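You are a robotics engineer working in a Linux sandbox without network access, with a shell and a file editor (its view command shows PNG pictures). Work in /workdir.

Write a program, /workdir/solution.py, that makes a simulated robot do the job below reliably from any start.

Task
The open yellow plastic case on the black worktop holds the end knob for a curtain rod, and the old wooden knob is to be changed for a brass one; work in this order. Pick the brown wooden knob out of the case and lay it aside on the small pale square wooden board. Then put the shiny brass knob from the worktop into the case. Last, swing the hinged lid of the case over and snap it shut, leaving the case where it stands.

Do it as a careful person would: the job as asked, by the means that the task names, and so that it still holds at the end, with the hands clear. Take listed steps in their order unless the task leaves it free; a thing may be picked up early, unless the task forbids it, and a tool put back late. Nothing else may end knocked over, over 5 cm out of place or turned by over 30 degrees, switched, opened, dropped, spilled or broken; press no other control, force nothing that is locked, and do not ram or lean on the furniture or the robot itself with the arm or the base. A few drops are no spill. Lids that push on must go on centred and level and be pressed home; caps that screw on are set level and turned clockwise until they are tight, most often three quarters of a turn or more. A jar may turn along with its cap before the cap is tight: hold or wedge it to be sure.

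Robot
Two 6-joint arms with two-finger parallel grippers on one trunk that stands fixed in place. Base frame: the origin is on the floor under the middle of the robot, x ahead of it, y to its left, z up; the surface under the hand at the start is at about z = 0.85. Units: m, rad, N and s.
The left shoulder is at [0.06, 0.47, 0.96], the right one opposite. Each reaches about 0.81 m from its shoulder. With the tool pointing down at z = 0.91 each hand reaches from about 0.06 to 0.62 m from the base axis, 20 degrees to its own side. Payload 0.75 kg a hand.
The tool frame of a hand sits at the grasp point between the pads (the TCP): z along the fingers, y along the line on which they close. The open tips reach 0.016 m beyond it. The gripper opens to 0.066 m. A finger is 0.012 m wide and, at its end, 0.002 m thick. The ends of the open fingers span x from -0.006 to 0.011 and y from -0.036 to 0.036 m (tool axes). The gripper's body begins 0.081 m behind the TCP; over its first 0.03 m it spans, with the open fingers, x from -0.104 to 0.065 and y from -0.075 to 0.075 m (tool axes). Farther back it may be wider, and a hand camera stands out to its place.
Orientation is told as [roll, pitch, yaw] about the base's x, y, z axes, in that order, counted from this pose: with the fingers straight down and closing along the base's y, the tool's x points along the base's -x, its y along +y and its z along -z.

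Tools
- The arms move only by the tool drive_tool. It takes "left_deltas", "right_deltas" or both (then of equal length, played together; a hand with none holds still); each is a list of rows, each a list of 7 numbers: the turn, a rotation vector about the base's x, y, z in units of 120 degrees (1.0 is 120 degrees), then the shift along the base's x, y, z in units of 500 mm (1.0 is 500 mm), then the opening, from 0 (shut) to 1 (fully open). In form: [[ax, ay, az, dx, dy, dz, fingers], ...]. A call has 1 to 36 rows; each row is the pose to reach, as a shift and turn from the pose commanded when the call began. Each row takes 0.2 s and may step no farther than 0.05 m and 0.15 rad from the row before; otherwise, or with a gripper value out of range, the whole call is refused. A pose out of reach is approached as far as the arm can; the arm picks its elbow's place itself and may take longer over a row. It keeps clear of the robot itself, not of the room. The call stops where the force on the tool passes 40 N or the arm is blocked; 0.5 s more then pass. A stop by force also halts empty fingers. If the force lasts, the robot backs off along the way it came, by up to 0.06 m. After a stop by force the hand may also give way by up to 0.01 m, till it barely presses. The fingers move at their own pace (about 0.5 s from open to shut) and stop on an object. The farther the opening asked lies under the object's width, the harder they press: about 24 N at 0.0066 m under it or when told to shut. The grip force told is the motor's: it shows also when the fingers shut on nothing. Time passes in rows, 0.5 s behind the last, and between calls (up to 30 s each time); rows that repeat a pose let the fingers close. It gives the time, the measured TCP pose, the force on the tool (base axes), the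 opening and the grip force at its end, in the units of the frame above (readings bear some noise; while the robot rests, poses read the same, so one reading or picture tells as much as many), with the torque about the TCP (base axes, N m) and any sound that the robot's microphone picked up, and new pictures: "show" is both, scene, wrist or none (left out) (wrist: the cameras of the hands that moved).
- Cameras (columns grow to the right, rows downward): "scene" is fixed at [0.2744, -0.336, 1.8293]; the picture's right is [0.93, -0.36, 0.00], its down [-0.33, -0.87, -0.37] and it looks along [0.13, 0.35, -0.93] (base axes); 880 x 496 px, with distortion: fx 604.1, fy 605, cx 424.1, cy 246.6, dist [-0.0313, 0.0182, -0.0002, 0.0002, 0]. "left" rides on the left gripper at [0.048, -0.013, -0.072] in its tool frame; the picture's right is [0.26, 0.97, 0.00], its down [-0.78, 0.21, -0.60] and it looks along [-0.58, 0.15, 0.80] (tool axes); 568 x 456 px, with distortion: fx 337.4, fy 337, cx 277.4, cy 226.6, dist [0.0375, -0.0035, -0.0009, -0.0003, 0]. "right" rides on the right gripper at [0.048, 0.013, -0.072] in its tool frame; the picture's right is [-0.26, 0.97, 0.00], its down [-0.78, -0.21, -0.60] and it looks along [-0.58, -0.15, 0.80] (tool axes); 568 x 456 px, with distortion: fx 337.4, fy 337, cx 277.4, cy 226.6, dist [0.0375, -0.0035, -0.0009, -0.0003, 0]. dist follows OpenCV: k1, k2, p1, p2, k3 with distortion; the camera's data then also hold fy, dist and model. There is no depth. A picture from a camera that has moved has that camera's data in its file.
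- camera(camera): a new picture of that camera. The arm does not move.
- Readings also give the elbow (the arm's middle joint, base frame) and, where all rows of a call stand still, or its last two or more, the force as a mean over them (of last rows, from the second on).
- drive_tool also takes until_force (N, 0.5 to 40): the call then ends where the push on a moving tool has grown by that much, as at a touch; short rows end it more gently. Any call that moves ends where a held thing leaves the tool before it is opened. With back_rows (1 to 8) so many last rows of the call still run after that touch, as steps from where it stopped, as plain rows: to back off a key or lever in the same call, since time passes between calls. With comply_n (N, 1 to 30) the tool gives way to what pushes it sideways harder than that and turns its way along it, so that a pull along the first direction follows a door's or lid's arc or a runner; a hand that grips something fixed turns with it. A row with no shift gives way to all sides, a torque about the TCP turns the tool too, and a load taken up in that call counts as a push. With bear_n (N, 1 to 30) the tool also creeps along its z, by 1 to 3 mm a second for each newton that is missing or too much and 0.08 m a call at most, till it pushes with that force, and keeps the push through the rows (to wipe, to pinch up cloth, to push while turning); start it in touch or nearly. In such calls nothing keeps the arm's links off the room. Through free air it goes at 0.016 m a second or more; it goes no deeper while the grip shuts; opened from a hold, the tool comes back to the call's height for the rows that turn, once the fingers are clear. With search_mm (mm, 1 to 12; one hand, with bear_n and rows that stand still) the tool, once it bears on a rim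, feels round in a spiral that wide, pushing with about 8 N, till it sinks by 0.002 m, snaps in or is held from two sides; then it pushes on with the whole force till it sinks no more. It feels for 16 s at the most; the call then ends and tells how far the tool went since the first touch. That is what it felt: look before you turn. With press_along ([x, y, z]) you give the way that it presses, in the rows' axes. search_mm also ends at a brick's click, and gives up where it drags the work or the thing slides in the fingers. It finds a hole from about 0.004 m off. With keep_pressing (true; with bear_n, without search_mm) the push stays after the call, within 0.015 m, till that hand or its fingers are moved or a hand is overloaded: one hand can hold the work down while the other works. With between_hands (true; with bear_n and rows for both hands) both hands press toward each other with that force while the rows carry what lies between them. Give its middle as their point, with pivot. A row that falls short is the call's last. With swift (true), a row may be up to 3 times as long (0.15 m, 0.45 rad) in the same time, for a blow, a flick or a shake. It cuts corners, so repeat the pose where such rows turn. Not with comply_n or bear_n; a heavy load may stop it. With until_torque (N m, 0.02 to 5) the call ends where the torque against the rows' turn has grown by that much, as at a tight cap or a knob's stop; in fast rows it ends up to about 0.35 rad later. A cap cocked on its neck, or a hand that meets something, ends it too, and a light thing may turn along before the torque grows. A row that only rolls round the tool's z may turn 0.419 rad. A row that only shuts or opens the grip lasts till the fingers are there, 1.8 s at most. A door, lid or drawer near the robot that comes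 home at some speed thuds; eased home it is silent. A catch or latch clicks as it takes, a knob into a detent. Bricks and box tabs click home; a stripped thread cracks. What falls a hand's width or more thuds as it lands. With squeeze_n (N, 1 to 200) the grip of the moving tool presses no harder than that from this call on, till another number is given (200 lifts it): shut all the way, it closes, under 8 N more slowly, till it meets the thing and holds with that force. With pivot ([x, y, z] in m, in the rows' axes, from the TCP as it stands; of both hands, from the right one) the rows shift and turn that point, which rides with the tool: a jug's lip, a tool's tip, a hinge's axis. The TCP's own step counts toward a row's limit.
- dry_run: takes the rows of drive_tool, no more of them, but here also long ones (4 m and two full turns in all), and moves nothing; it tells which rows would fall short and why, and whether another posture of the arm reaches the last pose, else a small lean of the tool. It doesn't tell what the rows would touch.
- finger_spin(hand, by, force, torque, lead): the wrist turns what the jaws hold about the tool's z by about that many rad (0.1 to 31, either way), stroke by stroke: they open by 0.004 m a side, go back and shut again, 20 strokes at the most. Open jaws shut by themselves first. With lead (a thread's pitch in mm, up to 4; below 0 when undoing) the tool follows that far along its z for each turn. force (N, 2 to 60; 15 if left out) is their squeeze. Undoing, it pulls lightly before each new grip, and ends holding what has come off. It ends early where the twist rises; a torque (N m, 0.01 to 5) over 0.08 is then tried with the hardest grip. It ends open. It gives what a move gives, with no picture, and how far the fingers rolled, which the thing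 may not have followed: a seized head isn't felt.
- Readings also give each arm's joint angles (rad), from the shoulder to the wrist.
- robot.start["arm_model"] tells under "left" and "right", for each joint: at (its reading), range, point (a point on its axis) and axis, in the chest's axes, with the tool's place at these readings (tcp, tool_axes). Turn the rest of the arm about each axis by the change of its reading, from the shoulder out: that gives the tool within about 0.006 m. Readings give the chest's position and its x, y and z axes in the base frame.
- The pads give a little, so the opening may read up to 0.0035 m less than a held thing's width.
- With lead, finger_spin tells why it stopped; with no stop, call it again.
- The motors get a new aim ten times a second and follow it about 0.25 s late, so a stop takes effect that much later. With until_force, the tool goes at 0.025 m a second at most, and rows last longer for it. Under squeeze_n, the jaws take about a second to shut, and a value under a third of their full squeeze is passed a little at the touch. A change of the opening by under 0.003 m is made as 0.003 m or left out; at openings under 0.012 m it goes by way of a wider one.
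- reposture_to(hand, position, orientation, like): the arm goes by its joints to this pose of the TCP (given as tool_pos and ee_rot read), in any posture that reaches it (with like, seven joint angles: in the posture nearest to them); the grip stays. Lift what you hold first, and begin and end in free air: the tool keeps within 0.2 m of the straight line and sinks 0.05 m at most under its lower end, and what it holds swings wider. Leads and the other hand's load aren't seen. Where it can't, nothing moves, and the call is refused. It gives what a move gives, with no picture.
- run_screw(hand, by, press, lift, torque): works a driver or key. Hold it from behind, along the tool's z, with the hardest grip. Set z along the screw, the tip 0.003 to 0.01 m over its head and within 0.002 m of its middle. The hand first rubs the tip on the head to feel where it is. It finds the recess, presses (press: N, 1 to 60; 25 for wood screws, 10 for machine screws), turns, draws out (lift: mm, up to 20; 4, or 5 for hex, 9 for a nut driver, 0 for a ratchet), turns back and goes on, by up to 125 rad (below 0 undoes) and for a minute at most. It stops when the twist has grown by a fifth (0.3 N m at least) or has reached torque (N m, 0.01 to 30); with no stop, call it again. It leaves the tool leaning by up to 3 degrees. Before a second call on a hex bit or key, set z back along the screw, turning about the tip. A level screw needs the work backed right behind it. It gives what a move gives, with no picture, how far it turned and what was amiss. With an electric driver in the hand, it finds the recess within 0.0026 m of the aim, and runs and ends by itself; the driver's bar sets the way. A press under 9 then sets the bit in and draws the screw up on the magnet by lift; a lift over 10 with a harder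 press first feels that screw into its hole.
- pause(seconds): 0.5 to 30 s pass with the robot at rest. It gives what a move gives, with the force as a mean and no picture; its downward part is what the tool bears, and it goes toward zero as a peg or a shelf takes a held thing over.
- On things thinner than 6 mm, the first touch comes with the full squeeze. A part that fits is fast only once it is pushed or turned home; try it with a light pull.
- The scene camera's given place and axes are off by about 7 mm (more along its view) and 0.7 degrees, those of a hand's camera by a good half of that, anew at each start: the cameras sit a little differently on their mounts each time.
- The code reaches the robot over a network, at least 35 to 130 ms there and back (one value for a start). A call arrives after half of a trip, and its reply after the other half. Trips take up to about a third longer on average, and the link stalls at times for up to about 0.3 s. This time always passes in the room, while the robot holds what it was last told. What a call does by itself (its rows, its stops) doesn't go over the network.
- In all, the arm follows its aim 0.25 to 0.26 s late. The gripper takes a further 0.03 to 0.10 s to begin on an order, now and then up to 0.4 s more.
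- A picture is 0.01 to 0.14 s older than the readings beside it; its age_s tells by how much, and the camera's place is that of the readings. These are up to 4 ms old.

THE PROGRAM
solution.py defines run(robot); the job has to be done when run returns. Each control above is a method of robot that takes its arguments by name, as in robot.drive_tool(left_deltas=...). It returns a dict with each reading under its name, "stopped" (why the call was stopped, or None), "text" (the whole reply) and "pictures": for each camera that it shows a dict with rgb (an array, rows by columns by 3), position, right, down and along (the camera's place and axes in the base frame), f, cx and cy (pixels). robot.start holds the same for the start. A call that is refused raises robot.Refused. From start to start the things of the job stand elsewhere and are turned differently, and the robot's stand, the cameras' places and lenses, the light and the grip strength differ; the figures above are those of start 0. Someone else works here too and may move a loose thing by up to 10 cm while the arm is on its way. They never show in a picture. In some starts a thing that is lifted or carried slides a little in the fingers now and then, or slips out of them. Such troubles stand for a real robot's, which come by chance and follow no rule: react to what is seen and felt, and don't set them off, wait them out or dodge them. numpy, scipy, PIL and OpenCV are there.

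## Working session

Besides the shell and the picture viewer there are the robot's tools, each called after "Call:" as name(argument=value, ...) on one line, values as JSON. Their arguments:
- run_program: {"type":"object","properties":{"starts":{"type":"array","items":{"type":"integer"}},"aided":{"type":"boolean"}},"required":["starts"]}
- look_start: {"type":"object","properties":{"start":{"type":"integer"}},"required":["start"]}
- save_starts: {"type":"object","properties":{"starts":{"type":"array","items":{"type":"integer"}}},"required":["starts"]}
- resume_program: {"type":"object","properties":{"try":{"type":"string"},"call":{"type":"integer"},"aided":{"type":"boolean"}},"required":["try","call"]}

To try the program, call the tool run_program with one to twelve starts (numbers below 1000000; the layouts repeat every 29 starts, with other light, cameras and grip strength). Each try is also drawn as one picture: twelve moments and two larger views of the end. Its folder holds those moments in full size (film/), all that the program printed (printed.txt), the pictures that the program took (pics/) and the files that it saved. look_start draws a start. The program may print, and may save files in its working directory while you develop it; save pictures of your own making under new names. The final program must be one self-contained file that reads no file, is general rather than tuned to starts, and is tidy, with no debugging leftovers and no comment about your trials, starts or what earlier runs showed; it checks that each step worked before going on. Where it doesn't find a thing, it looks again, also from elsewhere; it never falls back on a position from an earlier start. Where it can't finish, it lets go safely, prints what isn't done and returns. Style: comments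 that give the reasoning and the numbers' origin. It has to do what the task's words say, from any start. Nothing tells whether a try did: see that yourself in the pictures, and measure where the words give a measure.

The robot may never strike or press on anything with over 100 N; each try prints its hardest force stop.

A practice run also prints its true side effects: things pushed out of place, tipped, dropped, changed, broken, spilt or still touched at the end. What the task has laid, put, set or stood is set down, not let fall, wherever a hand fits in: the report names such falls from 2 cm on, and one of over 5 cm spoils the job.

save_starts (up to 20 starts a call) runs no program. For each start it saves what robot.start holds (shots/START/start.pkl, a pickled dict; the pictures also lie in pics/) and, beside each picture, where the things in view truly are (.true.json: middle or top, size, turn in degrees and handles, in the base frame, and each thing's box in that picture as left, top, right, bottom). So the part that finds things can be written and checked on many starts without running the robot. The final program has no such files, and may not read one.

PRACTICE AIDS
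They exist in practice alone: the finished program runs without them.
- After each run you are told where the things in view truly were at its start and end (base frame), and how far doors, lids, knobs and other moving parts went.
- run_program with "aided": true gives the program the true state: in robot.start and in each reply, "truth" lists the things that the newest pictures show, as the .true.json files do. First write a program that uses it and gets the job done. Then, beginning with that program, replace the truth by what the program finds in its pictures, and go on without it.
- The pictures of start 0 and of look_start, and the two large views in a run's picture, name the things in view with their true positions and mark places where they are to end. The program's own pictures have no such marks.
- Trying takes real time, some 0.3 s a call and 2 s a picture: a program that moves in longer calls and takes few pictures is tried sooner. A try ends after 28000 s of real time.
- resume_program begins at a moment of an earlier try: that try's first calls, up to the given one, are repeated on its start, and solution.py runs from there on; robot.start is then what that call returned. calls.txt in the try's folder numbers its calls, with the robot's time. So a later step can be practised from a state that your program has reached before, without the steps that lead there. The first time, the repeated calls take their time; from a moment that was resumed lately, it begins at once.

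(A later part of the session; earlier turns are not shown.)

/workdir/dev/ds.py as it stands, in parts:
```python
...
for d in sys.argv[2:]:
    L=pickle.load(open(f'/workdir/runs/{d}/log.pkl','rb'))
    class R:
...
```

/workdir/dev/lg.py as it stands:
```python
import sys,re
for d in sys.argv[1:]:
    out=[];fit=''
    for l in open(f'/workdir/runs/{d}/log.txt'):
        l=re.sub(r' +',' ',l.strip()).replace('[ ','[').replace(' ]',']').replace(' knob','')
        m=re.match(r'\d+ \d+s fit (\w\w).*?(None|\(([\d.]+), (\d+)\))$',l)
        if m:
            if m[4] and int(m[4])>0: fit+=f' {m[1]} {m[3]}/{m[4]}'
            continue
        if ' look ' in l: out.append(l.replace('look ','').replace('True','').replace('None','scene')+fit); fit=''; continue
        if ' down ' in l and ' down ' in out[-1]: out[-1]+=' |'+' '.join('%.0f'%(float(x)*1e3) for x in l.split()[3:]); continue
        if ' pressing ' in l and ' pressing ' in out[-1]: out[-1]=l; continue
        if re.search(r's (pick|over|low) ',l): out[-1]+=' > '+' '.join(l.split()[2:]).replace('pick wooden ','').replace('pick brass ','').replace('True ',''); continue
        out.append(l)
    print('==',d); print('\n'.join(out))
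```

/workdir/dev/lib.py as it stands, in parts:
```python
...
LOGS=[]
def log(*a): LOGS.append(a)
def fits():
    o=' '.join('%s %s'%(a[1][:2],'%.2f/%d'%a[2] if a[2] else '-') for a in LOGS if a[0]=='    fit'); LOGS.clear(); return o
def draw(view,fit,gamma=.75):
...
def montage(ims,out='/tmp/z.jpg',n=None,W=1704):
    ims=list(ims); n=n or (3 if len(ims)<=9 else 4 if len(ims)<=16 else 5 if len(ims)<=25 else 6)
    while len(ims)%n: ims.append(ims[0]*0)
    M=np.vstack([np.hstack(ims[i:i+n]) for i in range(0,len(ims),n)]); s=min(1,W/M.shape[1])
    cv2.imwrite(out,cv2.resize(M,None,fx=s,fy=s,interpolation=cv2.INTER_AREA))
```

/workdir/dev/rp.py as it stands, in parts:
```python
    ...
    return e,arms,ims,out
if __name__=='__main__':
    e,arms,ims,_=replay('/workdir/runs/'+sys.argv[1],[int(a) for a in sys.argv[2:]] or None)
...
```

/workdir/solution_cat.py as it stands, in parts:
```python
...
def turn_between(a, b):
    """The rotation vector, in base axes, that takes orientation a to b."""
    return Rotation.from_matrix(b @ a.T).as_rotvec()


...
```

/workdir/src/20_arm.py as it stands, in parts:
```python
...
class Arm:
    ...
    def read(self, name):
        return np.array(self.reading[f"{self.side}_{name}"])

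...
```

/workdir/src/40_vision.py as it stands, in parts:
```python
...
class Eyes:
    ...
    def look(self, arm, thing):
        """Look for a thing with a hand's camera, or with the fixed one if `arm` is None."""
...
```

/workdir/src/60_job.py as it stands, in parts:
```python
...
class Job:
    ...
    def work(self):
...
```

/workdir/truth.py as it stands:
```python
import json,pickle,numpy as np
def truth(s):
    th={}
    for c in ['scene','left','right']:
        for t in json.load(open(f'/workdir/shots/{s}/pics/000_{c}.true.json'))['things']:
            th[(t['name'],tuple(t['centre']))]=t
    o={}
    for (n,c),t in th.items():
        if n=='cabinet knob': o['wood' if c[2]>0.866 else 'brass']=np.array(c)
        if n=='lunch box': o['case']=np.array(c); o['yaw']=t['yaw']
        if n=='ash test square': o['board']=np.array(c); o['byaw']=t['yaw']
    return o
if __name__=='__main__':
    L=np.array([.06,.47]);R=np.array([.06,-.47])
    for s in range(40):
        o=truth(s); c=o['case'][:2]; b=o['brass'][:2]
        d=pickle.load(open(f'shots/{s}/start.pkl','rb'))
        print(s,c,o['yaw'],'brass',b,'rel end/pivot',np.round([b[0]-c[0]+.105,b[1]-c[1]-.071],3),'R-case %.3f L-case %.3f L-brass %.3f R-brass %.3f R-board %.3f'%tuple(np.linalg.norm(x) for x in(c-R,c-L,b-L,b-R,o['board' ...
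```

Call:
run_program(starts=[75,57,29,41,49])

```text
start 75: the program ran to its end; ended at 200 s after 108 calls; force stops 0; side effects: none; picture: runs/013_start75/film.png
truly, at the start (base frame, m): cabinet knob middle [0.5, -0.05, 0.868], turned -90.0 degrees; ash test square middle [0.317, -0.33, 0.856], turned 122.0 degrees; cabinet knob middle [0.421, 0.068, 0.864], turned -29.0 degrees; lunch box middle [0.5, -0.05, 0.871], turned 0.0 degrees; lunch box lid middle [0.5, 0.062, 0.96], turned to 105.0 degrees (shut 0.0, open 105.0); timber moisture meter switch middle [0.546, 0.195, 0.885], turned to -0.0 degrees (shut 0.0, open 50.0); rail with started screws first screw middle [0.505, -0.43, 0.905], slid to 0.0 (shut 0.0, open 0.022); timber moisture meter middle [0.576, 0.195, 0.863], turned 0.0 degrees; rail with started screws second screw middle [0.505, -0.49, 0.905], slid to 0.0 (shut 0.0, open 0.022); worktop second top drawer middle [0.44, -0.207, 0.713], slid to 0.0 (shut 0.0, open 0.367)
truly, at the end (base frame, m): cabinet knob middle [0.315, -0.33, 0.876], turned -86.0 degrees; ash test square middle [0.317, -0.33, 0.856], turned 122.0 degrees; lunch box middle [0.501, -0.049, 0.872], turned 0.0 degrees; lunch box lid middle [0.501, -0.052, 0.917], turned to -0.0 degrees (shut 0.0, open 105.0); rail with started screws second screw middle [0.505, -0.49, 0.905], slid to 0.0 (shut 0.0, open 0.022); rail with started screws first screw middle [0.505, -0.43, 0.905], slid to 0.0 (shut 0.0, open 0.022); rail with started screws third screw middle [0.505, -0.55, 0.905], slid to 0.0 (shut 0.0, open 0.022); rail with started screws middle [0.505, -0.49, 0.87], turned -90.0 degrees; cordless tool battery pack middle [0.539,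 0.354, 0.887], turned -90.0 degrees; dusty laminate panel middle [0.35, -0.77, 0.859], turned -90.0 degrees; driver pack release button middle [0.529, 0.298, 0.887], slid to -0.0 (shut 0.0, open 0.004); laser distance meter middle [0.57, 0.49, 0.863], turned 0.0 degrees
truly, parts that move: lunch box lid turns from 0 (shut) to 105 (open) degrees: 105 at the start, -0 to 105 on the way, -0 at the end; timber moisture meter switch turns from 0 (shut) to 50 (open) degrees: -0 at the start, -0 to -0 on the way, -0 at the end; rail with started screws first screw slides from 0 (shut) to 22 (open) mm: 0 at the start, 0 to 0 on the way, 0 at the end; rail with started screws second screw slides from 0 (shut) to 22 (open) mm: 0 at the start, 0 to 0 on the way, 0 at the end; worktop second top drawer slides from 0 (shut) to 367 (open) mm: 0 at the start, 0 to 0 on the way, 0 at the end; rail with started screws third screw slides from 0 (shut) to 22 (open) mm: 0 at the start, 0 to 0 on the way, 0 at the end; cordless screwdriver trigger slides from 0 (shut) to 7 (open) mm: -0 at the start, -0 to -0 on the way, -0 at the end; worktop first top drawer slides from 0 (shut) to 367 (open) mm: 0 at the start, 0 to 0 on the way, 0 at the end
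Done: wooden knob on the board, brass knob in the case, lid snapped shut.

start 57: the program ran to its end; ended at 242 s after 132 calls; force stops 0; side effects: none; picture: runs/013_start57/film.png
truly, at the start (base frame, m): cabinet knob middle [0.55, 0.05, 0.868], turned -90.0 degrees; ash test square middle [0.391, -0.21, 0.856], turned -78.0 degrees; cabinet knob middle [0.462, 0.154, 0.864], turned 107.0 degrees; lunch box middle [0.55, 0.05, 0.871], turned 0.0 degrees; lunch box lid middle [0.55, 0.162, 0.96], turned to 105.0 degrees (shut 0.0, open 105.0); timber moisture meter switch middle [0.596, 0.295, 0.885], turned to -0.0 degrees (shut 0.0, open 50.0); rail with started screws first screw middle [0.555, -0.33, 0.905], slid to 0.0 (shut 0.0, open 0.022); driver pack release button middle [0.579, 0.398, 0.887], slid to -0.0 (shut 0.0, open 0.004); timber moisture meter middle [0.626, 0.295, 0.863], turned 0.0 degrees
truly, at the end (base frame, m): cabinet knob middle [0.391, -0.211, 0.876], turned -102.0 degrees; ash test square middle [0.391, -0.21, 0.856], turned -78.0 degrees; lunch box middle [0.55, 0.05, 0.871], turned 0.0 degrees; lunch box lid middle [0.55, 0.047, 0.917], turned to -0.0 degrees (shut 0.0, open 105.0); dusty laminate panel middle [0.4, -0.67, 0.859], turned -90.0 degrees; rail with started screws third screw middle [0.555, -0.45, 0.905], slid to 0.0 (shut 0.0, open 0.022); rail with started screws second screw middle [0.555, -0.39, 0.905], slid to 0.0 (shut 0.0, open 0.022); rail with started screws first screw middle [0.555, -0.33, 0.905], slid to 0.0 (shut 0.0, open 0.022); rail with started screws middle [0.555, -0.39, 0.87], turned -90.0 degrees; driver pack release button middle [0.579, 0.398, 0.887],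 slid to -0.0 (shut 0.0, open 0.004); cordless tool battery pack middle [0.589, 0.454, 0.887], turned -90.0 degrees
truly, parts that move: lunch box lid turns from 0 (shut) to 105 (open) degrees: 105 at the start, -0 to 105 on the way, -0 at the end; timber moisture meter switch turns from 0 (shut) to 50 (open) degrees: -0 at the start, -0 to -0 on the way, -0 at the end; rail with started screws first screw slides from 0 (shut) to 22 (open) mm: 0 at the start, 0 to 0 on the way, 0 at the end; driver pack release button slides from 0 (shut) to 4 (open) mm: -0 at the start, -0 to -0 on the way, -0 at the end; rail with started screws third screw slides from 0 (shut) to 22 (open) mm: 0 at the start, 0 to 0 on the way, 0 at the end; rail with started screws second screw slides from 0 (shut) to 22 (open) mm: 0 at the start, 0 to 0 on the way, 0 at the end; worktop first top drawer slides from 0 (shut) to 367 (open) mm: 0 at the start, 0 to 0 on the way, 0 at the end; worktop second top drawer slides from 0 (shut) to 367 (open) mm: 0 at the start, 0 to 0 on the way, 0 at the end
Done: wooden knob on the board, brass knob in the case, lid snapped shut.

start 29: the program ran to its end; ended at 177 s after 100 calls; force stops 0; side effects: none; picture: runs/013_start29/film.png
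truly, at the start (base frame, m): cabinet knob middle [0.5, -0.05, 0.868], turned -90.0 degrees; ash test square middle [0.42, -0.259, 0.856], turned 134.0 degrees; cabinet knob middle [0.42, 0.196, 0.864], turned -32.0 degrees; lunch box middle [0.5, -0.05, 0.871], turned 0.0 degrees; lunch box lid middle [0.5, 0.062, 0.96], turned to 105.0 degrees (shut 0.0, open 105.0); timber moisture meter switch middle [0.546, 0.195, 0.885], turned to -0.0 degrees (shut 0.0, open 50.0); driver pack release button middle [0.529, 0.298, 0.887], slid to -0.0 (shut 0.0, open 0.004); timber moisture meter middle [0.576, 0.195, 0.863], turned 0.0 degrees; cordless tool battery pack middle [0.539, 0.354, 0.887], turned -90.0 degrees
truly, at the end (base frame, m): cabinet knob middle [0.421, -0.259, 0.876], turned -93.0 degrees; ash test square middle [0.42, -0.259, 0.856], turned 134.0 degrees; lunch box middle [0.501, -0.049, 0.872], turned 0.0 degrees; lunch box lid middle [0.501, -0.052, 0.917], turned to -0.0 degrees (shut 0.0, open 105.0); rail with started screws second screw middle [0.505, -0.49, 0.905], slid to 0.0 (shut 0.0, open 0.022); rail with started screws first screw middle [0.505, -0.43, 0.905], slid to 0.0 (shut 0.0, open 0.022); rail with started screws third screw middle [0.505, -0.55, 0.905], slid to 0.0 (shut 0.0, open 0.022); rail with started screws middle [0.505, -0.49, 0.87], turned -90.0 degrees; laser distance meter measure button middle [0.555, 0.49, 0.881], slid to -0.0 (shut 0.0, open 0.005); cordless tool battery pack middle [0.539, 0.354, 0.887], turned -90.0 degrees; driver pack release button middle [0.529, 0.298, 0.887], slid to -0.0 (shut 0.0, open 0.004); dusty laminate panel middle [0.35, -0.77, 0.859], turned -90.0 degrees; laser distance meter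 middle [0.57, 0.49, 0.863], turned 0.0 degrees
truly, parts that move: lunch box lid turns from 0 (shut) to 105 (open) degrees: 105 at the start, -0 to 105 on the way, -0 at the end; timber moisture meter switch turns from 0 (shut) to 50 (open) degrees: -0 at the start, -0 to -0 on the way, -0 at the end; driver pack release button slides from 0 (shut) to 4 (open) mm: -0 at the start, -0 to -0 on the way, -0 at the end; laser distance meter measure button slides from 0 (shut) to 5 (open) mm: -0 at the start, -0 to -0 on the way, -0 at the end; rail with started screws first screw slides from 0 (shut) to 22 (open) mm: 0 at the start, 0 to 0 on the way, 0 at the end; worktop second top drawer slides from 0 (shut) to 367 (open) mm: 0 at the start, 0 to 0 on the way, 0 at the end; cordless screwdriver trigger slides from 0 (shut) to 7 (open) mm: -0 at the start, -0 to -0 on the way, -0 at the end; cordless screwdriver direction switch turns from 0 (shut) to 50 (open) degrees: -0 at the start, -0 to -0 on the way, -0 at the end
Done: wooden knob on the board, brass knob in the case, lid snapped shut.

start 41: the program ran to its end; ended at 196 s after 105 calls; force stops 0; side effects: none; picture: runs/013_start41/film.png
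truly, at the start (base frame, m): cabinet knob middle [0.5, -0.05, 0.868], turned -90.0 degrees; ash test square middle [0.362, -0.377, 0.856], turned 3.0 degrees; cabinet knob middle [0.466, 0.247, 0.864], turned -110.0 degrees; lunch box middle [0.5, -0.05, 0.871], turned 0.0 degrees; lunch box lid middle [0.5, 0.062, 0.96], turned to 105.0 degrees (shut 0.0, open 105.0); timber moisture meter switch middle [0.546, 0.195, 0.885], turned to -0.0 degrees (shut 0.0, open 50.0); rail with started screws first screw middle [0.505, -0.43, 0.905], slid to 0.0 (shut 0.0, open 0.022); driver pack release button middle [0.529, 0.298, 0.887], slid to -0.0 (shut 0.0, open 0.004); timber moisture meter middle [0.576, 0.195, 0.863], turned 0.0 degrees; rail with started screws second screw middle [0.505, -0.49, 0.905], slid to 0.0 (shut 0.0, open 0.022); cordless tool battery pack middle [0.539, 0.354, 0.887], turned -90.0 degrees
truly, at the end (base frame, m): cabinet knob middle [0.366, -0.381, 0.876], turned -88.0 degrees; ash test square middle [0.362, -0.377, 0.856], turned 3.0 degrees; lunch box middle [0.502, -0.049, 0.872], turned 0.0 degrees; lunch box lid middle [0.502, -0.052, 0.917], turned to -0.0 degrees (shut 0.0, open 105.0); rail with started screws first screw middle [0.505, -0.43, 0.905], slid to 0.0 (shut 0.0, open 0.022); rail with started screws second screw middle [0.505, -0.49, 0.905], slid to 0.0 (shut 0.0, open 0.022); rail with started screws third screw middle [0.505, -0.55, 0.905], slid to 0.0 (shut 0.0, open 0.022); rail with started screws middle [0.505, -0.49, 0.87], turned -90.0 degrees; laser distance meter measure button middle [0.555, 0.49, 0.881], slid to -0.0 (shut 0.0, open 0.005); cordless tool battery pack middle [0.539, 0.354, 0.887],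 turned -90.0 degrees; driver pack release button middle [0.529, 0.298, 0.887], slid to -0.0 (shut 0.0, open 0.004); laser distance meter middle [0.57, 0.49, 0.863], turned 0.0 degrees; dusty laminate panel middle [0.35, -0.77, 0.859], turned -90.0 degrees
truly, parts that move: lunch box lid turns from 0 (shut) to 105 (open) degrees: 105 at the start, -0 to 105 on the way, -0 at the end; timber moisture meter switch turns from 0 (shut) to 50 (open) degrees: -0 at the start, -0 to -0 on the way, -0 at the end; rail with started screws first screw slides from 0 (shut) to 22 (open) mm: 0 at the start, 0 to 0 on the way, 0 at the end; driver pack release button slides from 0 (shut) to 4 (open) mm: -0 at the start, -0 to -0 on the way, -0 at the end; rail with started screws second screw slides from 0 (shut) to 22 (open) mm: 0 at the start, 0 to 0 on the way, 0 at the end; laser distance meter measure button slides from 0 (shut) to 5 (open) mm: -0 at the start, -0 to -0 on the way, -0 at the end; rail with started screws third screw slides from 0 (shut) to 22 (open) mm: 0 at the start, 0 to 0 on the way, 0 at the end; worktop second top drawer slides from 0 (shut) to 367 (open) mm: 0 at the start, 0 to 0 on the way, 0 at the end
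Done: wooden knob on the board, brass knob in the case, lid snapped shut.

start 49: the program ran to its end; ended at 193 s after 108 calls; force stops 0; side effects: none; picture: runs/013_start49/film.png
truly, at the start (base frame, m): cabinet knob middle [0.5, -0.05, 0.868], turned -90.0 degrees; ash test square middle [0.487, -0.287, 0.856], turned 121.0 degrees; cabinet knob middle [0.428, 0.184, 0.864], turned 173.0 degrees; lunch box middle [0.5, -0.05, 0.871], turned 0.0 degrees; lunch box lid middle [0.5, 0.062, 0.96], turned to 105.0 degrees (shut 0.0, open 105.0); timber moisture meter switch middle [0.546, 0.195, 0.885], turned to -0.0 degrees (shut 0.0, open 50.0); rail with started screws first screw middle [0.505, -0.43, 0.905], slid to 0.0 (shut 0.0, open 0.022); driver pack release button middle [0.529, 0.298, 0.887], slid to -0.0 (shut 0.0, open 0.004); timber moisture meter middle [0.576, 0.195, 0.863], turned 0.0 degrees; cordless tool battery pack middle [0.539, 0.354, 0.887], turned -90.0 degrees
truly, at the end (base frame, m): cabinet knob middle [0.489, -0.287, 0.876], turned -118.0 degrees; ash test square middle [0.487, -0.287, 0.856], turned 121.0 degrees; lunch box middle [0.5, -0.05, 0.872], turned 0.0 degrees; lunch box lid middle [0.5, -0.052, 0.917], turned to -0.0 degrees (shut 0.0, open 105.0); rail with started screws second screw middle [0.505, -0.49, 0.905], slid to 0.0 (shut 0.0, open 0.022); rail with started screws first screw middle [0.505, -0.43, 0.905], slid to 0.0 (shut 0.0, open 0.022); rail with started screws third screw middle [0.505, -0.55, 0.905], slid to 0.0 (shut 0.0, open 0.022); rail with started screws middle [0.505, -0.49, 0.87], turned -90.0 degrees; cordless tool battery pack middle [0.539, 0.354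, 0.887], turned -90.0 degrees; dusty laminate panel middle [0.35, -0.77, 0.859], turned -90.0 degrees; driver pack release button middle [0.529, 0.298, 0.887], slid to -0.0 (shut 0.0, open 0.004)
truly, parts that move: lunch box lid turns from 0 (shut) to 105 (open) degrees: 105 at the start, -0 to 105 on the way, -0 at the end; timber moisture meter switch turns from 0 (shut) to 50 (open) degrees: -0 at the start, -0 to -0 on the way, -0 at the end; rail with started screws first screw slides from 0 (shut) to 22 (open) mm: 0 at the start, 0 to 0 on the way, 0 at the end; driver pack release button slides from 0 (shut) to 4 (open) mm: -0 at the start, -0 to -0 on the way, -0 at the end; laser distance meter measure button slides from 0 (shut) to 5 (open) mm: -0 at the start, -0 to -0 on the way, -0 at the end; cordless screwdriver trigger slides from 0 (shut) to 7 (open) mm: -0 at the start, -0 to -0 on the way, -0 at the end; cordless screwdriver direction switch turns from 0 (shut) to 50 (open) degrees: -0 at the start, -0 to -0 on the way, -0 at the end; worktop first top drawer slides from 0 (shut) to 367 (open) mm: 0 at the start, 0 to 0 on the way, 0 at the end
Done: wooden knob on the board, brass knob in the case, lid snapped shut.
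```

```bash
cd /workdir; python3 dev/lg.py 013_start75 013_start57 | cut -c1-170
```

```text
== 013_start75
3 7s scene yellow case  ye 0.82/108 pa 0.97/67
4 7s scene pale board  ye 0.83/109 pa 0.96/67
5 7s scene wooden False ye 0.83/107 pa 0.96/67 wo 0.56/25
6 11s best right 0.0975 [0.438 -0.115 1.077] [0.249 0.234 -0.94]
7 11s right wooden  ye 0.96/76 wo 0.93/57
7 11s plan wooden [0.494 -0.063 0. 0. 0.004] right 2.1643 [63. 20. 0. 66.] 0.066 0.066 pale board [-0. 0. 0.]
9 19s right wooden  ye 0.85/121 wo 0.91/71 > [-6.1 -2.7 106.5] [0.494 -0.062 0. 0. 0.004] [-6.9 -6.4 -1.3] [-0.1 -2.1 0.1]
11 21s right wooden  ye 0.8/81 wo 0.93/73 > [0. -0.8 53.9] [0.495 -0.062 0. 0. 0.004] [-6.6 -6.6 -2.] [0.3 -2.1 0.2]
13 23s right wooden  ye 0.78/63 wo 0.93/75 > [-0.8 -0.6 19.8] [0.495 -0.061 0. 0. 0.004] [-5.9 -5. -2.4] [0.3 -2. 0.]
15 25s right wooden  ye 0.72/61 wo 0.92/74 > [-0.6 0.6 0.5] [0.494 -0.061 0. 0. 0.004] [-7. -5.3 -2.4] [0.4 -2.1 -0.2]
16 28s width 0.028
20 35s right pale board  ye 0.96/24 pa 1.0/35 > over pale board 0.0265 [0.311 -0.344 0.555] [-6. -12.4 1.2] [-1.2 -1.4 0.7]
22 38s right pale board  ye 0.88/29 pa 0.97/39 > over pale board 0.0039 [0.31 -0.342 0.557] [-4.2 -11.6 0.4] [-0.6 -0.9 0.9]
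24 39s right pale board  ye 0.86/25 pa 0.98/41 > low [-4. -10.2 0.3] [-0.5 -0.9 1.2]
26 42s down 0.003 0.0029 |3 6
31 48s right wooden  ye 0.91/96 pa 1.0/51 wo 0.91/70
33 52s scene brass False ye 0.76/109 pa 0.97/67 br 0.6/10
34 56s best left 0.0975 [0.382 0.132 1.077] [0.236 -0.248 -0.94]
35 56s left brass  ye 0.9/85 br 0.78/57
35 56s plan brass [0.417 0.057 0. 0. 0.] left 11.2448 [-89. 60. 0. -91.] 0.066 0.066 yellow case [-0.18 0.08 0.]
37 79s left brass  ye 0.69/90 pa 0.71/40 br 0.69/80 > [-8.9 14.8 110.5] [0.417 0.052 0. 0. 0.] [-10.9 -15.3 -6.4] [1.4 -0.5 -0.7]
39 82s left brass  ye 0.68/85 pa 0.56/33 br 0.67/77 > [-3.1 1.9 59.1] [0.417 0.049 0. 0. 0.] [-11.1 -14.4 -4.6] [1.6 -0.1 -0.9]
41 86s left brass  ye 0.56/110 pa 0.62/25 br 0.68/78 > [5.2 -1. 12.4] [0.417 0.058 0. 0. 0.] [-10.9 -13.7 -4.4] [1.5 -0.2 -1.1]
43 89s left brass  ye 0.53/108 pa 0.39/24 br 0.7/78 > [-0.7 -0.5 -1.4] [0.417 0.059 0. 0. 0.] [-10.9 -14.2 -5.1] [1.6 -0.2 -1.5]
44 92s width 0.0283
49 98s left yellow case  ye 0.61/26 pa 0.61/10 > over yellow case 0.0025 [0.494 -0.061 -0.02 1.83] [-11.5 -15. -4.3] [1.6 0. -1.6]
51 100s left yellow case  ye 0.63/28 pa 0.0/1 > low [-12.1 -17.4 -4.] [2.5 -0.8 -1.7]
53 103s down 0.003 0.0 |-0 0 |-1 4 |-1 8
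60 111s left brass  ye 0.78/50 pa 0.84/55 br 0.78/79
60 111s plan brass [0.318 0.012 0. 0. 0.] right 1.7 [62. 20. 0. 63.] 0.066 0.066 yellow case [-0. -0. 0.]
64 129s right brass  ye 0.93/47 br 0.89/71 > [-9.8 0.4 104.5] [0.318 0.026 0. 0. 0.] [-5. -3.3 2.8] [0.8 -0.9 1.1]
66 131s right brass  ye 0.85/28 br 0.89/73 > [-2.2 -3.1 52.9] [0.319 0.025 0. 0. 0.] [-4. -1.8 1.8] [0.2 0.1 1.]
68 133s right brass  ye 0.93/14 br 0.92/75 > [0.9 -2.3 20.5] [0.32 0.024 0. 0. 0.] [-3.9 -1.8 1.1] [-1.8 0.7 0.9]
70 134s right brass  ye 0.86/6 br 0.84/76 > [-2.3 0.7 -0.5] [0.321 0.025 0. 0. 0.] [-4.2 -2. 0.7] [-2.5 0.9 0.8]
71 137s width 0.0283
75 143s right yellow case  ye 0.77/69 > over yellow case 0.0045 [0.495 -0.062 -0.007 1.834] [-5.8 -4.8 0.1] [-1. -1.4 0.1]
77 145s right yellow case  ye 0.48/26 > low [-6.2 -4.4 -0.7] [-0.5 -1.6 0.2]
79 148s down 0.0043 0.0 |-0 0 |-2 3 |-3 6
86 156s right brass  ye 0.83/121 br 0.87/73
88 161s scene yellow case  ye 0.78/110 pa 0.96/67
88 161s lid [0.493 -0.063 -0.008] 105.0242
89 166s best left 0.4323 [0.443 0.123 1.04] [0.193 -0.555 -0.809]
90 166s left yellow case  ye 0.93/60 pa 0.52/40
95 177s scene yellow case  ye 0.81/73 pa 0.98/67
95 177s lid [0.497 -0.055 -0.002] 6.7485
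96 182s best right 0.2312 [0.495 -0.097 1.003] [0.26 0.223 -0.94]
97 182s right yellow case  ye 0.84/45
99 185s pressing 0.005 [-0.2 2.1 6.1] [18.7 17.7 6.5] None
100 187s !! None click
100 187s pressing 0.015 [1.6 2.4 2.2] [8.4 8.6 17.6] click
103 193s scene yellow case  ye 0.81/75 pa 0.97/67
103 193s lid [0.498 -0.054 0.006] 6.3009
104 193s scene wooden  ye 0.82/75 pa 0.98/67 wo 0.92/39
108 200s cpu 48.4557
== 013_start57
3 6s scene yellow case  ye 0.94/105 pa 0.96/79
4 6s scene pale board  ye 0.94/104 pa 0.95/79
5 6s scene wooden  ye 0.93/106 pa 0.96/79 wo 0.98/22
5 6s plan wooden [0.558 0.066 0. 0. 0.004] left 8.8328 [1. 32. 0. -8.] 0.066 0.066 yellow case [-0.18 -0.1 0.]
9 27s left wooden  ye 0.7/114 wo 0.91/75 > [-1.2 -8.8 107.6] [0.555 0.065 0. 0. 0.004] [1.3 12.7 -2.4] [-4.5 2. 3.1]
11 29s left wooden  ye 0.79/81 wo 0.92/74 > [-2.1 -2.5 51.9] [0.558 0.064 0. 0. 0.004] [4.5 14.8 -3.] [-5.2 2.5 3.5]
13 31s left wooden  ye 0.89/50 wo 0.96/79 > [-0.5 -1.3 19.3] [0.561 0.066 0. 0. 0.004] [8.7 17.5 -4.] [-5.6 2.6 3.5]
15 33s left wooden  ye 0.95/45 wo 0.92/82 > [2.4 -0.9 -0.1] [0.565 0.067 0. 0. 0.004] [12.7 19.2 -3.8] [-5.7 2.8 3.7]
16 36s width 0.0282
20 43s left yellow case  ye 0.87/20 pa 1.0/17 > over yellow case 0.0106 [0.557 0.065 0.006 1.837] [4.7 18.2 -5.2] [-5.5 4. 2.6]
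22 44s left yellow case  ye 0.98/17 pa 1.0/11 > low [2.8 18.1 -4.6] [-5.2 3.9 2.6]
24 48s down 0.0024 0.0024 |2 6
29 54s left wooden  ye 0.92/51 pa 0.98/12 wo 0.88/74
29 54s plan wooden [0.379 -0.037 0. 0. 0.] right 1.5404 [54. 10. 0. 49.] 0.066 0.066 pale board [-0. 0. 0.]
32 69s right wooden  ye 0.94/61 pa 0.99/9 wo 0.9/68 > [7.7 -11.6 96.5] [0.379 -0.04 0. 0. 0.] [6.4 11.4 0.1] [1.6 2.6 1.]
34 70s right wooden  ye 0.9/59 pa 0.99/11 wo 0.93/72 > [-0.9 3.2 51.2] [0.379 -0.04 0. 0. 0.] [7.3 11.9 -1.1] [1.1 2.4 0.4]
36 73s right wooden  ye 0.87/46 wo 0.86/74 > [-1.4 0. 23.] [0.38 -0.039 0. 0. 0.] [7.5 12.3 -0.4] [0.9 2.4 0.3]
38 75s right wooden  ye 0.82/40 wo 0.93/74 > [0.5 0.9 -1.4] [0.38 -0.04 0. 0. 0.] [8.9 11.8 -1.7] [1.4 2.3 0.7]
39 77s width 0.0281
42 82s right pale board  ye 0.93/15 pa 0.99/36 > over pale board 0.0137 [0.4 -0.194 0.207] [8.9 16. 1.4] [1.7 2.6 0.1]
44 84s right pale board  ye 0.9/13 pa 0.97/40 > low [8.2 15.5 1.] [1.7 2.1 -0.3]
46 87s down 0.0029 0.0 |0 2 |0 6
52 95s right wooden  ye 0.94/43 pa 0.99/54 wo 0.9/70
54 98s scene brass False ye 0.94/107 pa 0.96/79 br 0.33/15
55 102s best left 0.0426 [0.473 0.236 1.087] [0.109 -0.135 -0.985]
56 102s left brass  ye 0.92/84 br 0.71/38
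56 102s plan brass [0.472 0.163 0. 2.915 0.] left 22.4347 [-17. 48. 15. -18.] 0.044 0.066 yellow case [-0.18 -0.1 0.]
59 126s left brass  ye 0.77/101 br 0.64/81 > [-24.8 5. 94.] [0.467 0.168 0. 0. 0.] [-0.2 19.5 -8.6] [-5. 3.9 5.]
61 129s left brass  ye 0.79/87 br 0.71/79 > [2.2 -1.2 93.9] [0.468 0.168 0. 0. 0.] [0.2 20.4 -8.7] [-5. 3.8 4.7]
63 131s left brass  ye 0.68/79 br 0.73/78 > [-2.2 -1.9 54.6] [0.466 0.17 0. 0. 0.] [-0.2 20.7 -7.7] [-4.7 4.2 7.1]
65 134s left brass  ye 0.6/67 br 0.66/80 > [-3.3 -2.4 22.7] [0.464 0.173 0. 0. 0.] [-4.9 25.6 -6.1] [-4.6 5. 11.1]
67 137s left brass  ye 0.43/57 br 0.73/80 > [-1.4 -2.9 -1.] [0.459 0.174 0. 0. 0.] [-8.2 30. -6.2] [-5. 6.1 15.9]
69 140s left brass  ye 0.4/70 br 0.78/78 > [2.4 -1. 0.1] [0.457 0.174 0. 0. 0.] [-9.4 30.3 -5.8] [-5. 5.9 16.]
70 142s width 0.0286
73 147s left yellow case False ye 0.21/25 pa 0.74/40
74 147s scene yellow case  ye 0.95/106 pa 0.97/79 > over yellow case 0.0135 [0.558 0.067 0.006 1.827] [-15.4 17.4 -2.4] [-3.6 3.8 9.]
76 149s left yellow case  ye 0.85/17 pa 0.93/27 > low [-12.8 16.4 -2.] [-3.2 3. 8.5]
78 152s down 0.0062 0.0041 |6 8 |6 12
84 159s left brass  ye 0.77/33 pa 0.78/35 br 0.77/79
84 159s plan brass [0.388 -0.044 0. 0. 0.] left 5.4616 [-37. 32. 0. 9.] 0.066 0.054 yellow case [-0.035 0. 0.]
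86 168s left brass  ye 0.89/21 pa 0.96/38 br 0.82/74 > [8.1 1.8 112.8] [0.39 -0.042 0. 0. 0.] [-1. 13.3 2.8] [-4.4 2.9 4.7]
88 170s left brass  ye 0.94/15 pa 1.0/18 br 0.82/74 > [-0.8 -4. 54.9] [0.391 -0.043 0. 0. 0.] [1.8 13.9 2.9] [-4.4 3.4 5.1]
90 172s left brass  ye 0.95/9 pa 0.93/14 br 0.85/73 > [0.8 -1.6 18.6] [0.387 -0.043 0. 0. 0.] [2. 14. 2.5] [-3.5 5.8 5.1]
92 174s left brass  ye 0.89/8 pa 0.92/13 br 0.71/81 > [-1.4 -0.4 -0.8] [0.388 -0.043 0. 0. 0.] [2.1 14.1 1.6] [-2.9 6.2 5.1]
93 176s width 0.0274
98 184s left yellow case  ye 0.71/72 > over yellow case 0.0067 [0.557 0.068 0.016 1.821] [3.8 16.2 -4.1] [-4.8 3.5 4.4]
100 186s left yellow case  ye 0.66/49 > low [4.5 17.1 -4.6] [-5.2 2.8 4.4]
102 189s down 0.0029 0.0015 |-1 0 |-2 3 |-2 7
109 197s left brass  ye 0.81/101 br 0.78/75
112 203s scene yellow case  ye 0.97/106 pa 0.96/79
112 203s lid [0.558 0.067 0.006] 104.4981
113 207s best left 0.4044 [0.51 0.252 1.041] [0.112 -0.577 -0.809]
114 207s left yellow case  ye 0.89/60 pa 0.53/44
119 219s scene yellow case  ye 0.96/81 pa 0.96/79
119 219s lid [0.558 0.067 -0.002] 5.2613
120 224s best left 1.3128 [0.55 0.028 0.998] [0.645 -0.258 -0.719]
121 224s left yellow case  ye 0.64/35
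123 227s pressing 0.005 [0.4 1.3 8.] [4.8 -4.8 10.5] None
124 229s !! None click
124 229s pressing 0.015 [0.4 0.1 4.6] [-2. 0.8 12.4] click
127 236s scene yellow case  ye 0.94/81 pa 0.97/79
127 236s lid [0.559 0.067 0.002] 4.4057
128 236s scene wooden  ye 0.95/79 pa 0.97/79 wo 0.99/23
132 242s cpu 66.818
```

```bash
cd /workdir; python3 dev/lg.py 013_start29 013_start41 013_start49 | grep -E '==|plan|down|width|False|!!|pressing|lid|cpu' | cut -c1-150
```

```text
== 013_start29
5 7s plan wooden [0.506 -0.05 0. 0. 0.004] right 1.8665 [63. 20. 0. 60.] 0.066 0.066 pale board [-0. 0. 0.]
14 25s width 0.028
22 37s down 0.0039 0.0 |4 4 |3 8
30 47s plan brass [0.427 0.194 0. 0. 0.] left 6.7371 [-27. 10. 0. -29.] 0.066 0.066 yellow case [-0.18 0.08 0.]
40 76s width 0.028
43 82s left yellow case False ye 1.0/11
46 84s left yellow case False ye 0.99/14 > low [2.7 3. -0.8] [1.7 3.9 1.7]
48 86s down 0.0015 0.0 |0 3 |-0 6
54 94s plan brass [0.338 0.028 0. 0. 0.] right 3.0074 [81. 26. 0. 73.] 0.054 0.066 yellow case [-0. 0. 0.]
64 117s width 0.0284
72 128s down 0.0021 0.0 |-0 2 |-0 5
80 140s lid [0.507 -0.049 0.005] 104.3901
87 156s lid [0.506 -0.049 -0.001] 1.5389
92 165s !! None click
92 165s pressing 0.005 [-0.3 -1. 1.2] [4.9 4.4 11.1] click
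95 170s lid [0.507 -0.048 0.003] 1.5321
100 177s cpu 39.2452
== 013_start41
5 6s plan wooden [0.505 -0.059 0. 0. 0.004] right 2.1785 [63. 20. 0. 66.] 0.066 0.066 pale board [0. 0. 0.]
14 27s width 0.0278
23 41s down 0.0051 0.0036 |5 7
30 51s plan brass [0.474 0.239 0. 0. 0.] left 6.8935 [-29. 10. 0. -29.] 0.066 0.066 yellow case [-0.18 0.08 0.]
42 86s width 0.0275
49 98s down 0.0023 0.0 |-2 0 |-6 0 |-10 0 |-11 3 |-12 6
58 108s plan brass [0.338 0.022 0. 0. 0.] right 2.1009 [71. 26. 0. 73.] 0.066 0.066 yellow case [-0. -0. 0.]
70 134s width 0.0278
78 146s down 0.0032 0.0023 |1 4
85 157s lid [0.505 -0.059 -0.008] 105.0069
92 173s lid [0.506 -0.058 -0.008] 5.7998
96 181s pressing 0.005 [0.9 1.5 4.8] [5.1 7.5 12.7] None
97 183s !! None click
97 183s pressing 0.015 [2.4 2.3 3.1] [6.5 7.9 17.9] click
100 189s lid [0.507 -0.057 -0.011] 5.3299
105 196s cpu 44.989
== 013_start49
5 6s plan wooden [0.505 -0.045 0. 0. 0.004] right 1.8368 [54. 20. 0. 54.] 0.066 0.066 pale board [-0. 0. 0.]
13 23s plan wooden [0.561 -0.053 0. 0. 0.004] right 3.2995 [-0. 36. 0. -26.] 0.054 0.066 pale board [-0. 0. 0.]
22 38s width 0.0285
30 50s down 0.0017 0.0 |2 4 |1 8
38 60s plan brass [0.435 0.189 0. 0. 0.] left 6.7536 [-37. 10. 0. -39.] 0.066 0.066 yellow case [-0.18 0.08 0.]
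47 90s width 0.0281
55 101s down 0.0028 0.0 |1 3 |1 6
61 108s plan brass [0.328 0.034 0. 0. 0.] right 1.7016 [62. 20. 0. 64.] 0.066 0.066 yellow case [-0. 0. 0.]
71 131s width 0.0277
79 142s down 0.0021 0.0 |-2 0 |-6 0 |-6 4 |-6 7
89 157s lid [0.505 -0.045 -0.002] 104.8083
96 173s lid [0.506 -0.045 -0.008] 4.2796
100 181s !! None click
100 181s pressing 0.005 [-0. 0.2 2.8] [6.5 6.4 10.3] click
103 187s lid [0.507 -0.045 -0.004] 3.3109
108 193s cpu 44.3869
```

```bash
cd /workdir/dev; cat > rr.py <<'EOF'
# re-run the job on a run's logged replies; draws the looks with the given call numbers
from lib import *
import lib
def rerun(d,show=(),stop=None,hook=None):
    L=pickle.load(open(f'/workdir/runs/{d}/log.pkl','rb')); ims=[]
    class End(Exception): pass
    class R:
        start=L[0][2]; i=0
        def __getattr__(s,n):
            def g(**k):
                s.i+=1
                if s.i>=len(L) or L[s.i][0]!=n or (stop and s.i>stop): print('ends at',s.i); raise End
                return L[s.i][2]
            return g
    r=R(); job=Job(r); look=job.eyes.look
    def lk(arm,thing):
        LOGS.clear(); ok=look(arm,thing)
        if r.i in show:
            im=draw(*job.eyes.last); im=cv2.resize(im,(568,456)) if arm is None else im
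            cv2.putText(im,'%d %s'%(r.i,'ok' if ok else 'NO'),(5,440),0,1,(0,255,0),2); ims.append(im)
            print(r.i,ok,fits(),arm and (np.degrees(turn_between(np.eye(3),arm.twist)).round(1),(arm.shift*1e3).round(1),arm.read('force')),thing.pose,job.room.case.pose)
        if hook: hook(job,r.i,arm,thing)
        return ok
    job.eyes.look=lk
    try: job.work()
    except End: pass
    return job,ims
if __name__=='__main__':
    show=[int(a) for a in sys.argv[2:]]; job,ims=rerun(sys.argv[1],show,max(show)); montage(ims)
EOF
python3 rr.py 013_start57 56 59 61 63 65 67 69 73 76
```

```text
56 True ye 0.92/84 pa 0.00/0 br 0.71/38 (array([-5.3,  1.2,  3.3]), array([ 5.4, 13.2,  1.7]), array([-16.5,  11.2, -10.4])) [0.472 0.163 0.    2.915 0.   ] [0.558 0.067 0.005 1.834]
59 True ye 0.77/101 pa 0.00/0 br 0.64/81 (array([-5. ,  3.9,  5. ]), array([-0.2, 19.5, -8.6]), array([-0.7, -2.3,  6.3])) [0.467 0.168 0.    0.    0.   ] [0.558 0.066 0.004 1.82 ]
61 True ye 0.79/87 pa 0.00/0 br 0.71/79 (array([-5. ,  3.8,  4.7]), array([ 0.2, 20.4, -8.7]), array([-1.4, -0.6, -7. ])) [0.468 0.168 0.    0.    0.   ] [0.558 0.066 0.006 1.821]
63 True ye 0.68/79 pa 0.00/0 br 0.73/78 (array([-4.7,  4.2,  7.1]), array([-0.2, 20.7, -7.7]), array([-8. ,  8.9,  1.7])) [0.466 0.17  0.    0.    0.   ] [0.558 0.066 0.001 1.815]
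65 True ye 0.60/67 pa 0.00/0 br 0.66/80 (array([-4.6,  5. , 11.1]), array([-4.9, 25.6, -6.1]), array([-6.9,  8.3,  2.9])) [0.464 0.173 0.    0.    0.   ] [ 0.559  0.065 -0.006  1.834]
67 True ye 0.43/57 pa 0.00/0 br 0.73/80 (array([-5. ,  6.1, 15.9]), array([-8.2, 30. , -6.2]), array([-8.7,  7.3,  4.3])) [0.459 0.174 0.    0.    0.   ] [ 0.559  0.064 -0.015  1.829]
69 True ye 0.40/70 pa 0.00/0 br 0.78/78 (array([-5. ,  5.9, 16. ]), array([-9.4, 30.3, -5.8]), array([  6.8, -10.8,  -6.4])) [0.457 0.174 0.    0.    0.   ] [ 0.559  0.064 -0.015  1.829]
73 False ye 0.21/25 pa 0.74/40 (array([-3.6,  3.8,  9. ]), array([-15.4,  17.4,  -2.4]), array([-3.3, 15.7,  1.2])) [ 0.559  0.064 -0.015  1.829] [ 0.559  0.064 -0.015  1.829]
76 True ye 0.85/17 pa 0.93/27 (array([-3.2,  3. ,  8.5]), array([-12.8,  16.4,  -2. ]), array([-6.1, 15.7,  1.6])) [0.558 0.067 0.006 1.827] [0.558 0.067 0.006 1.827]
ends at 77
```

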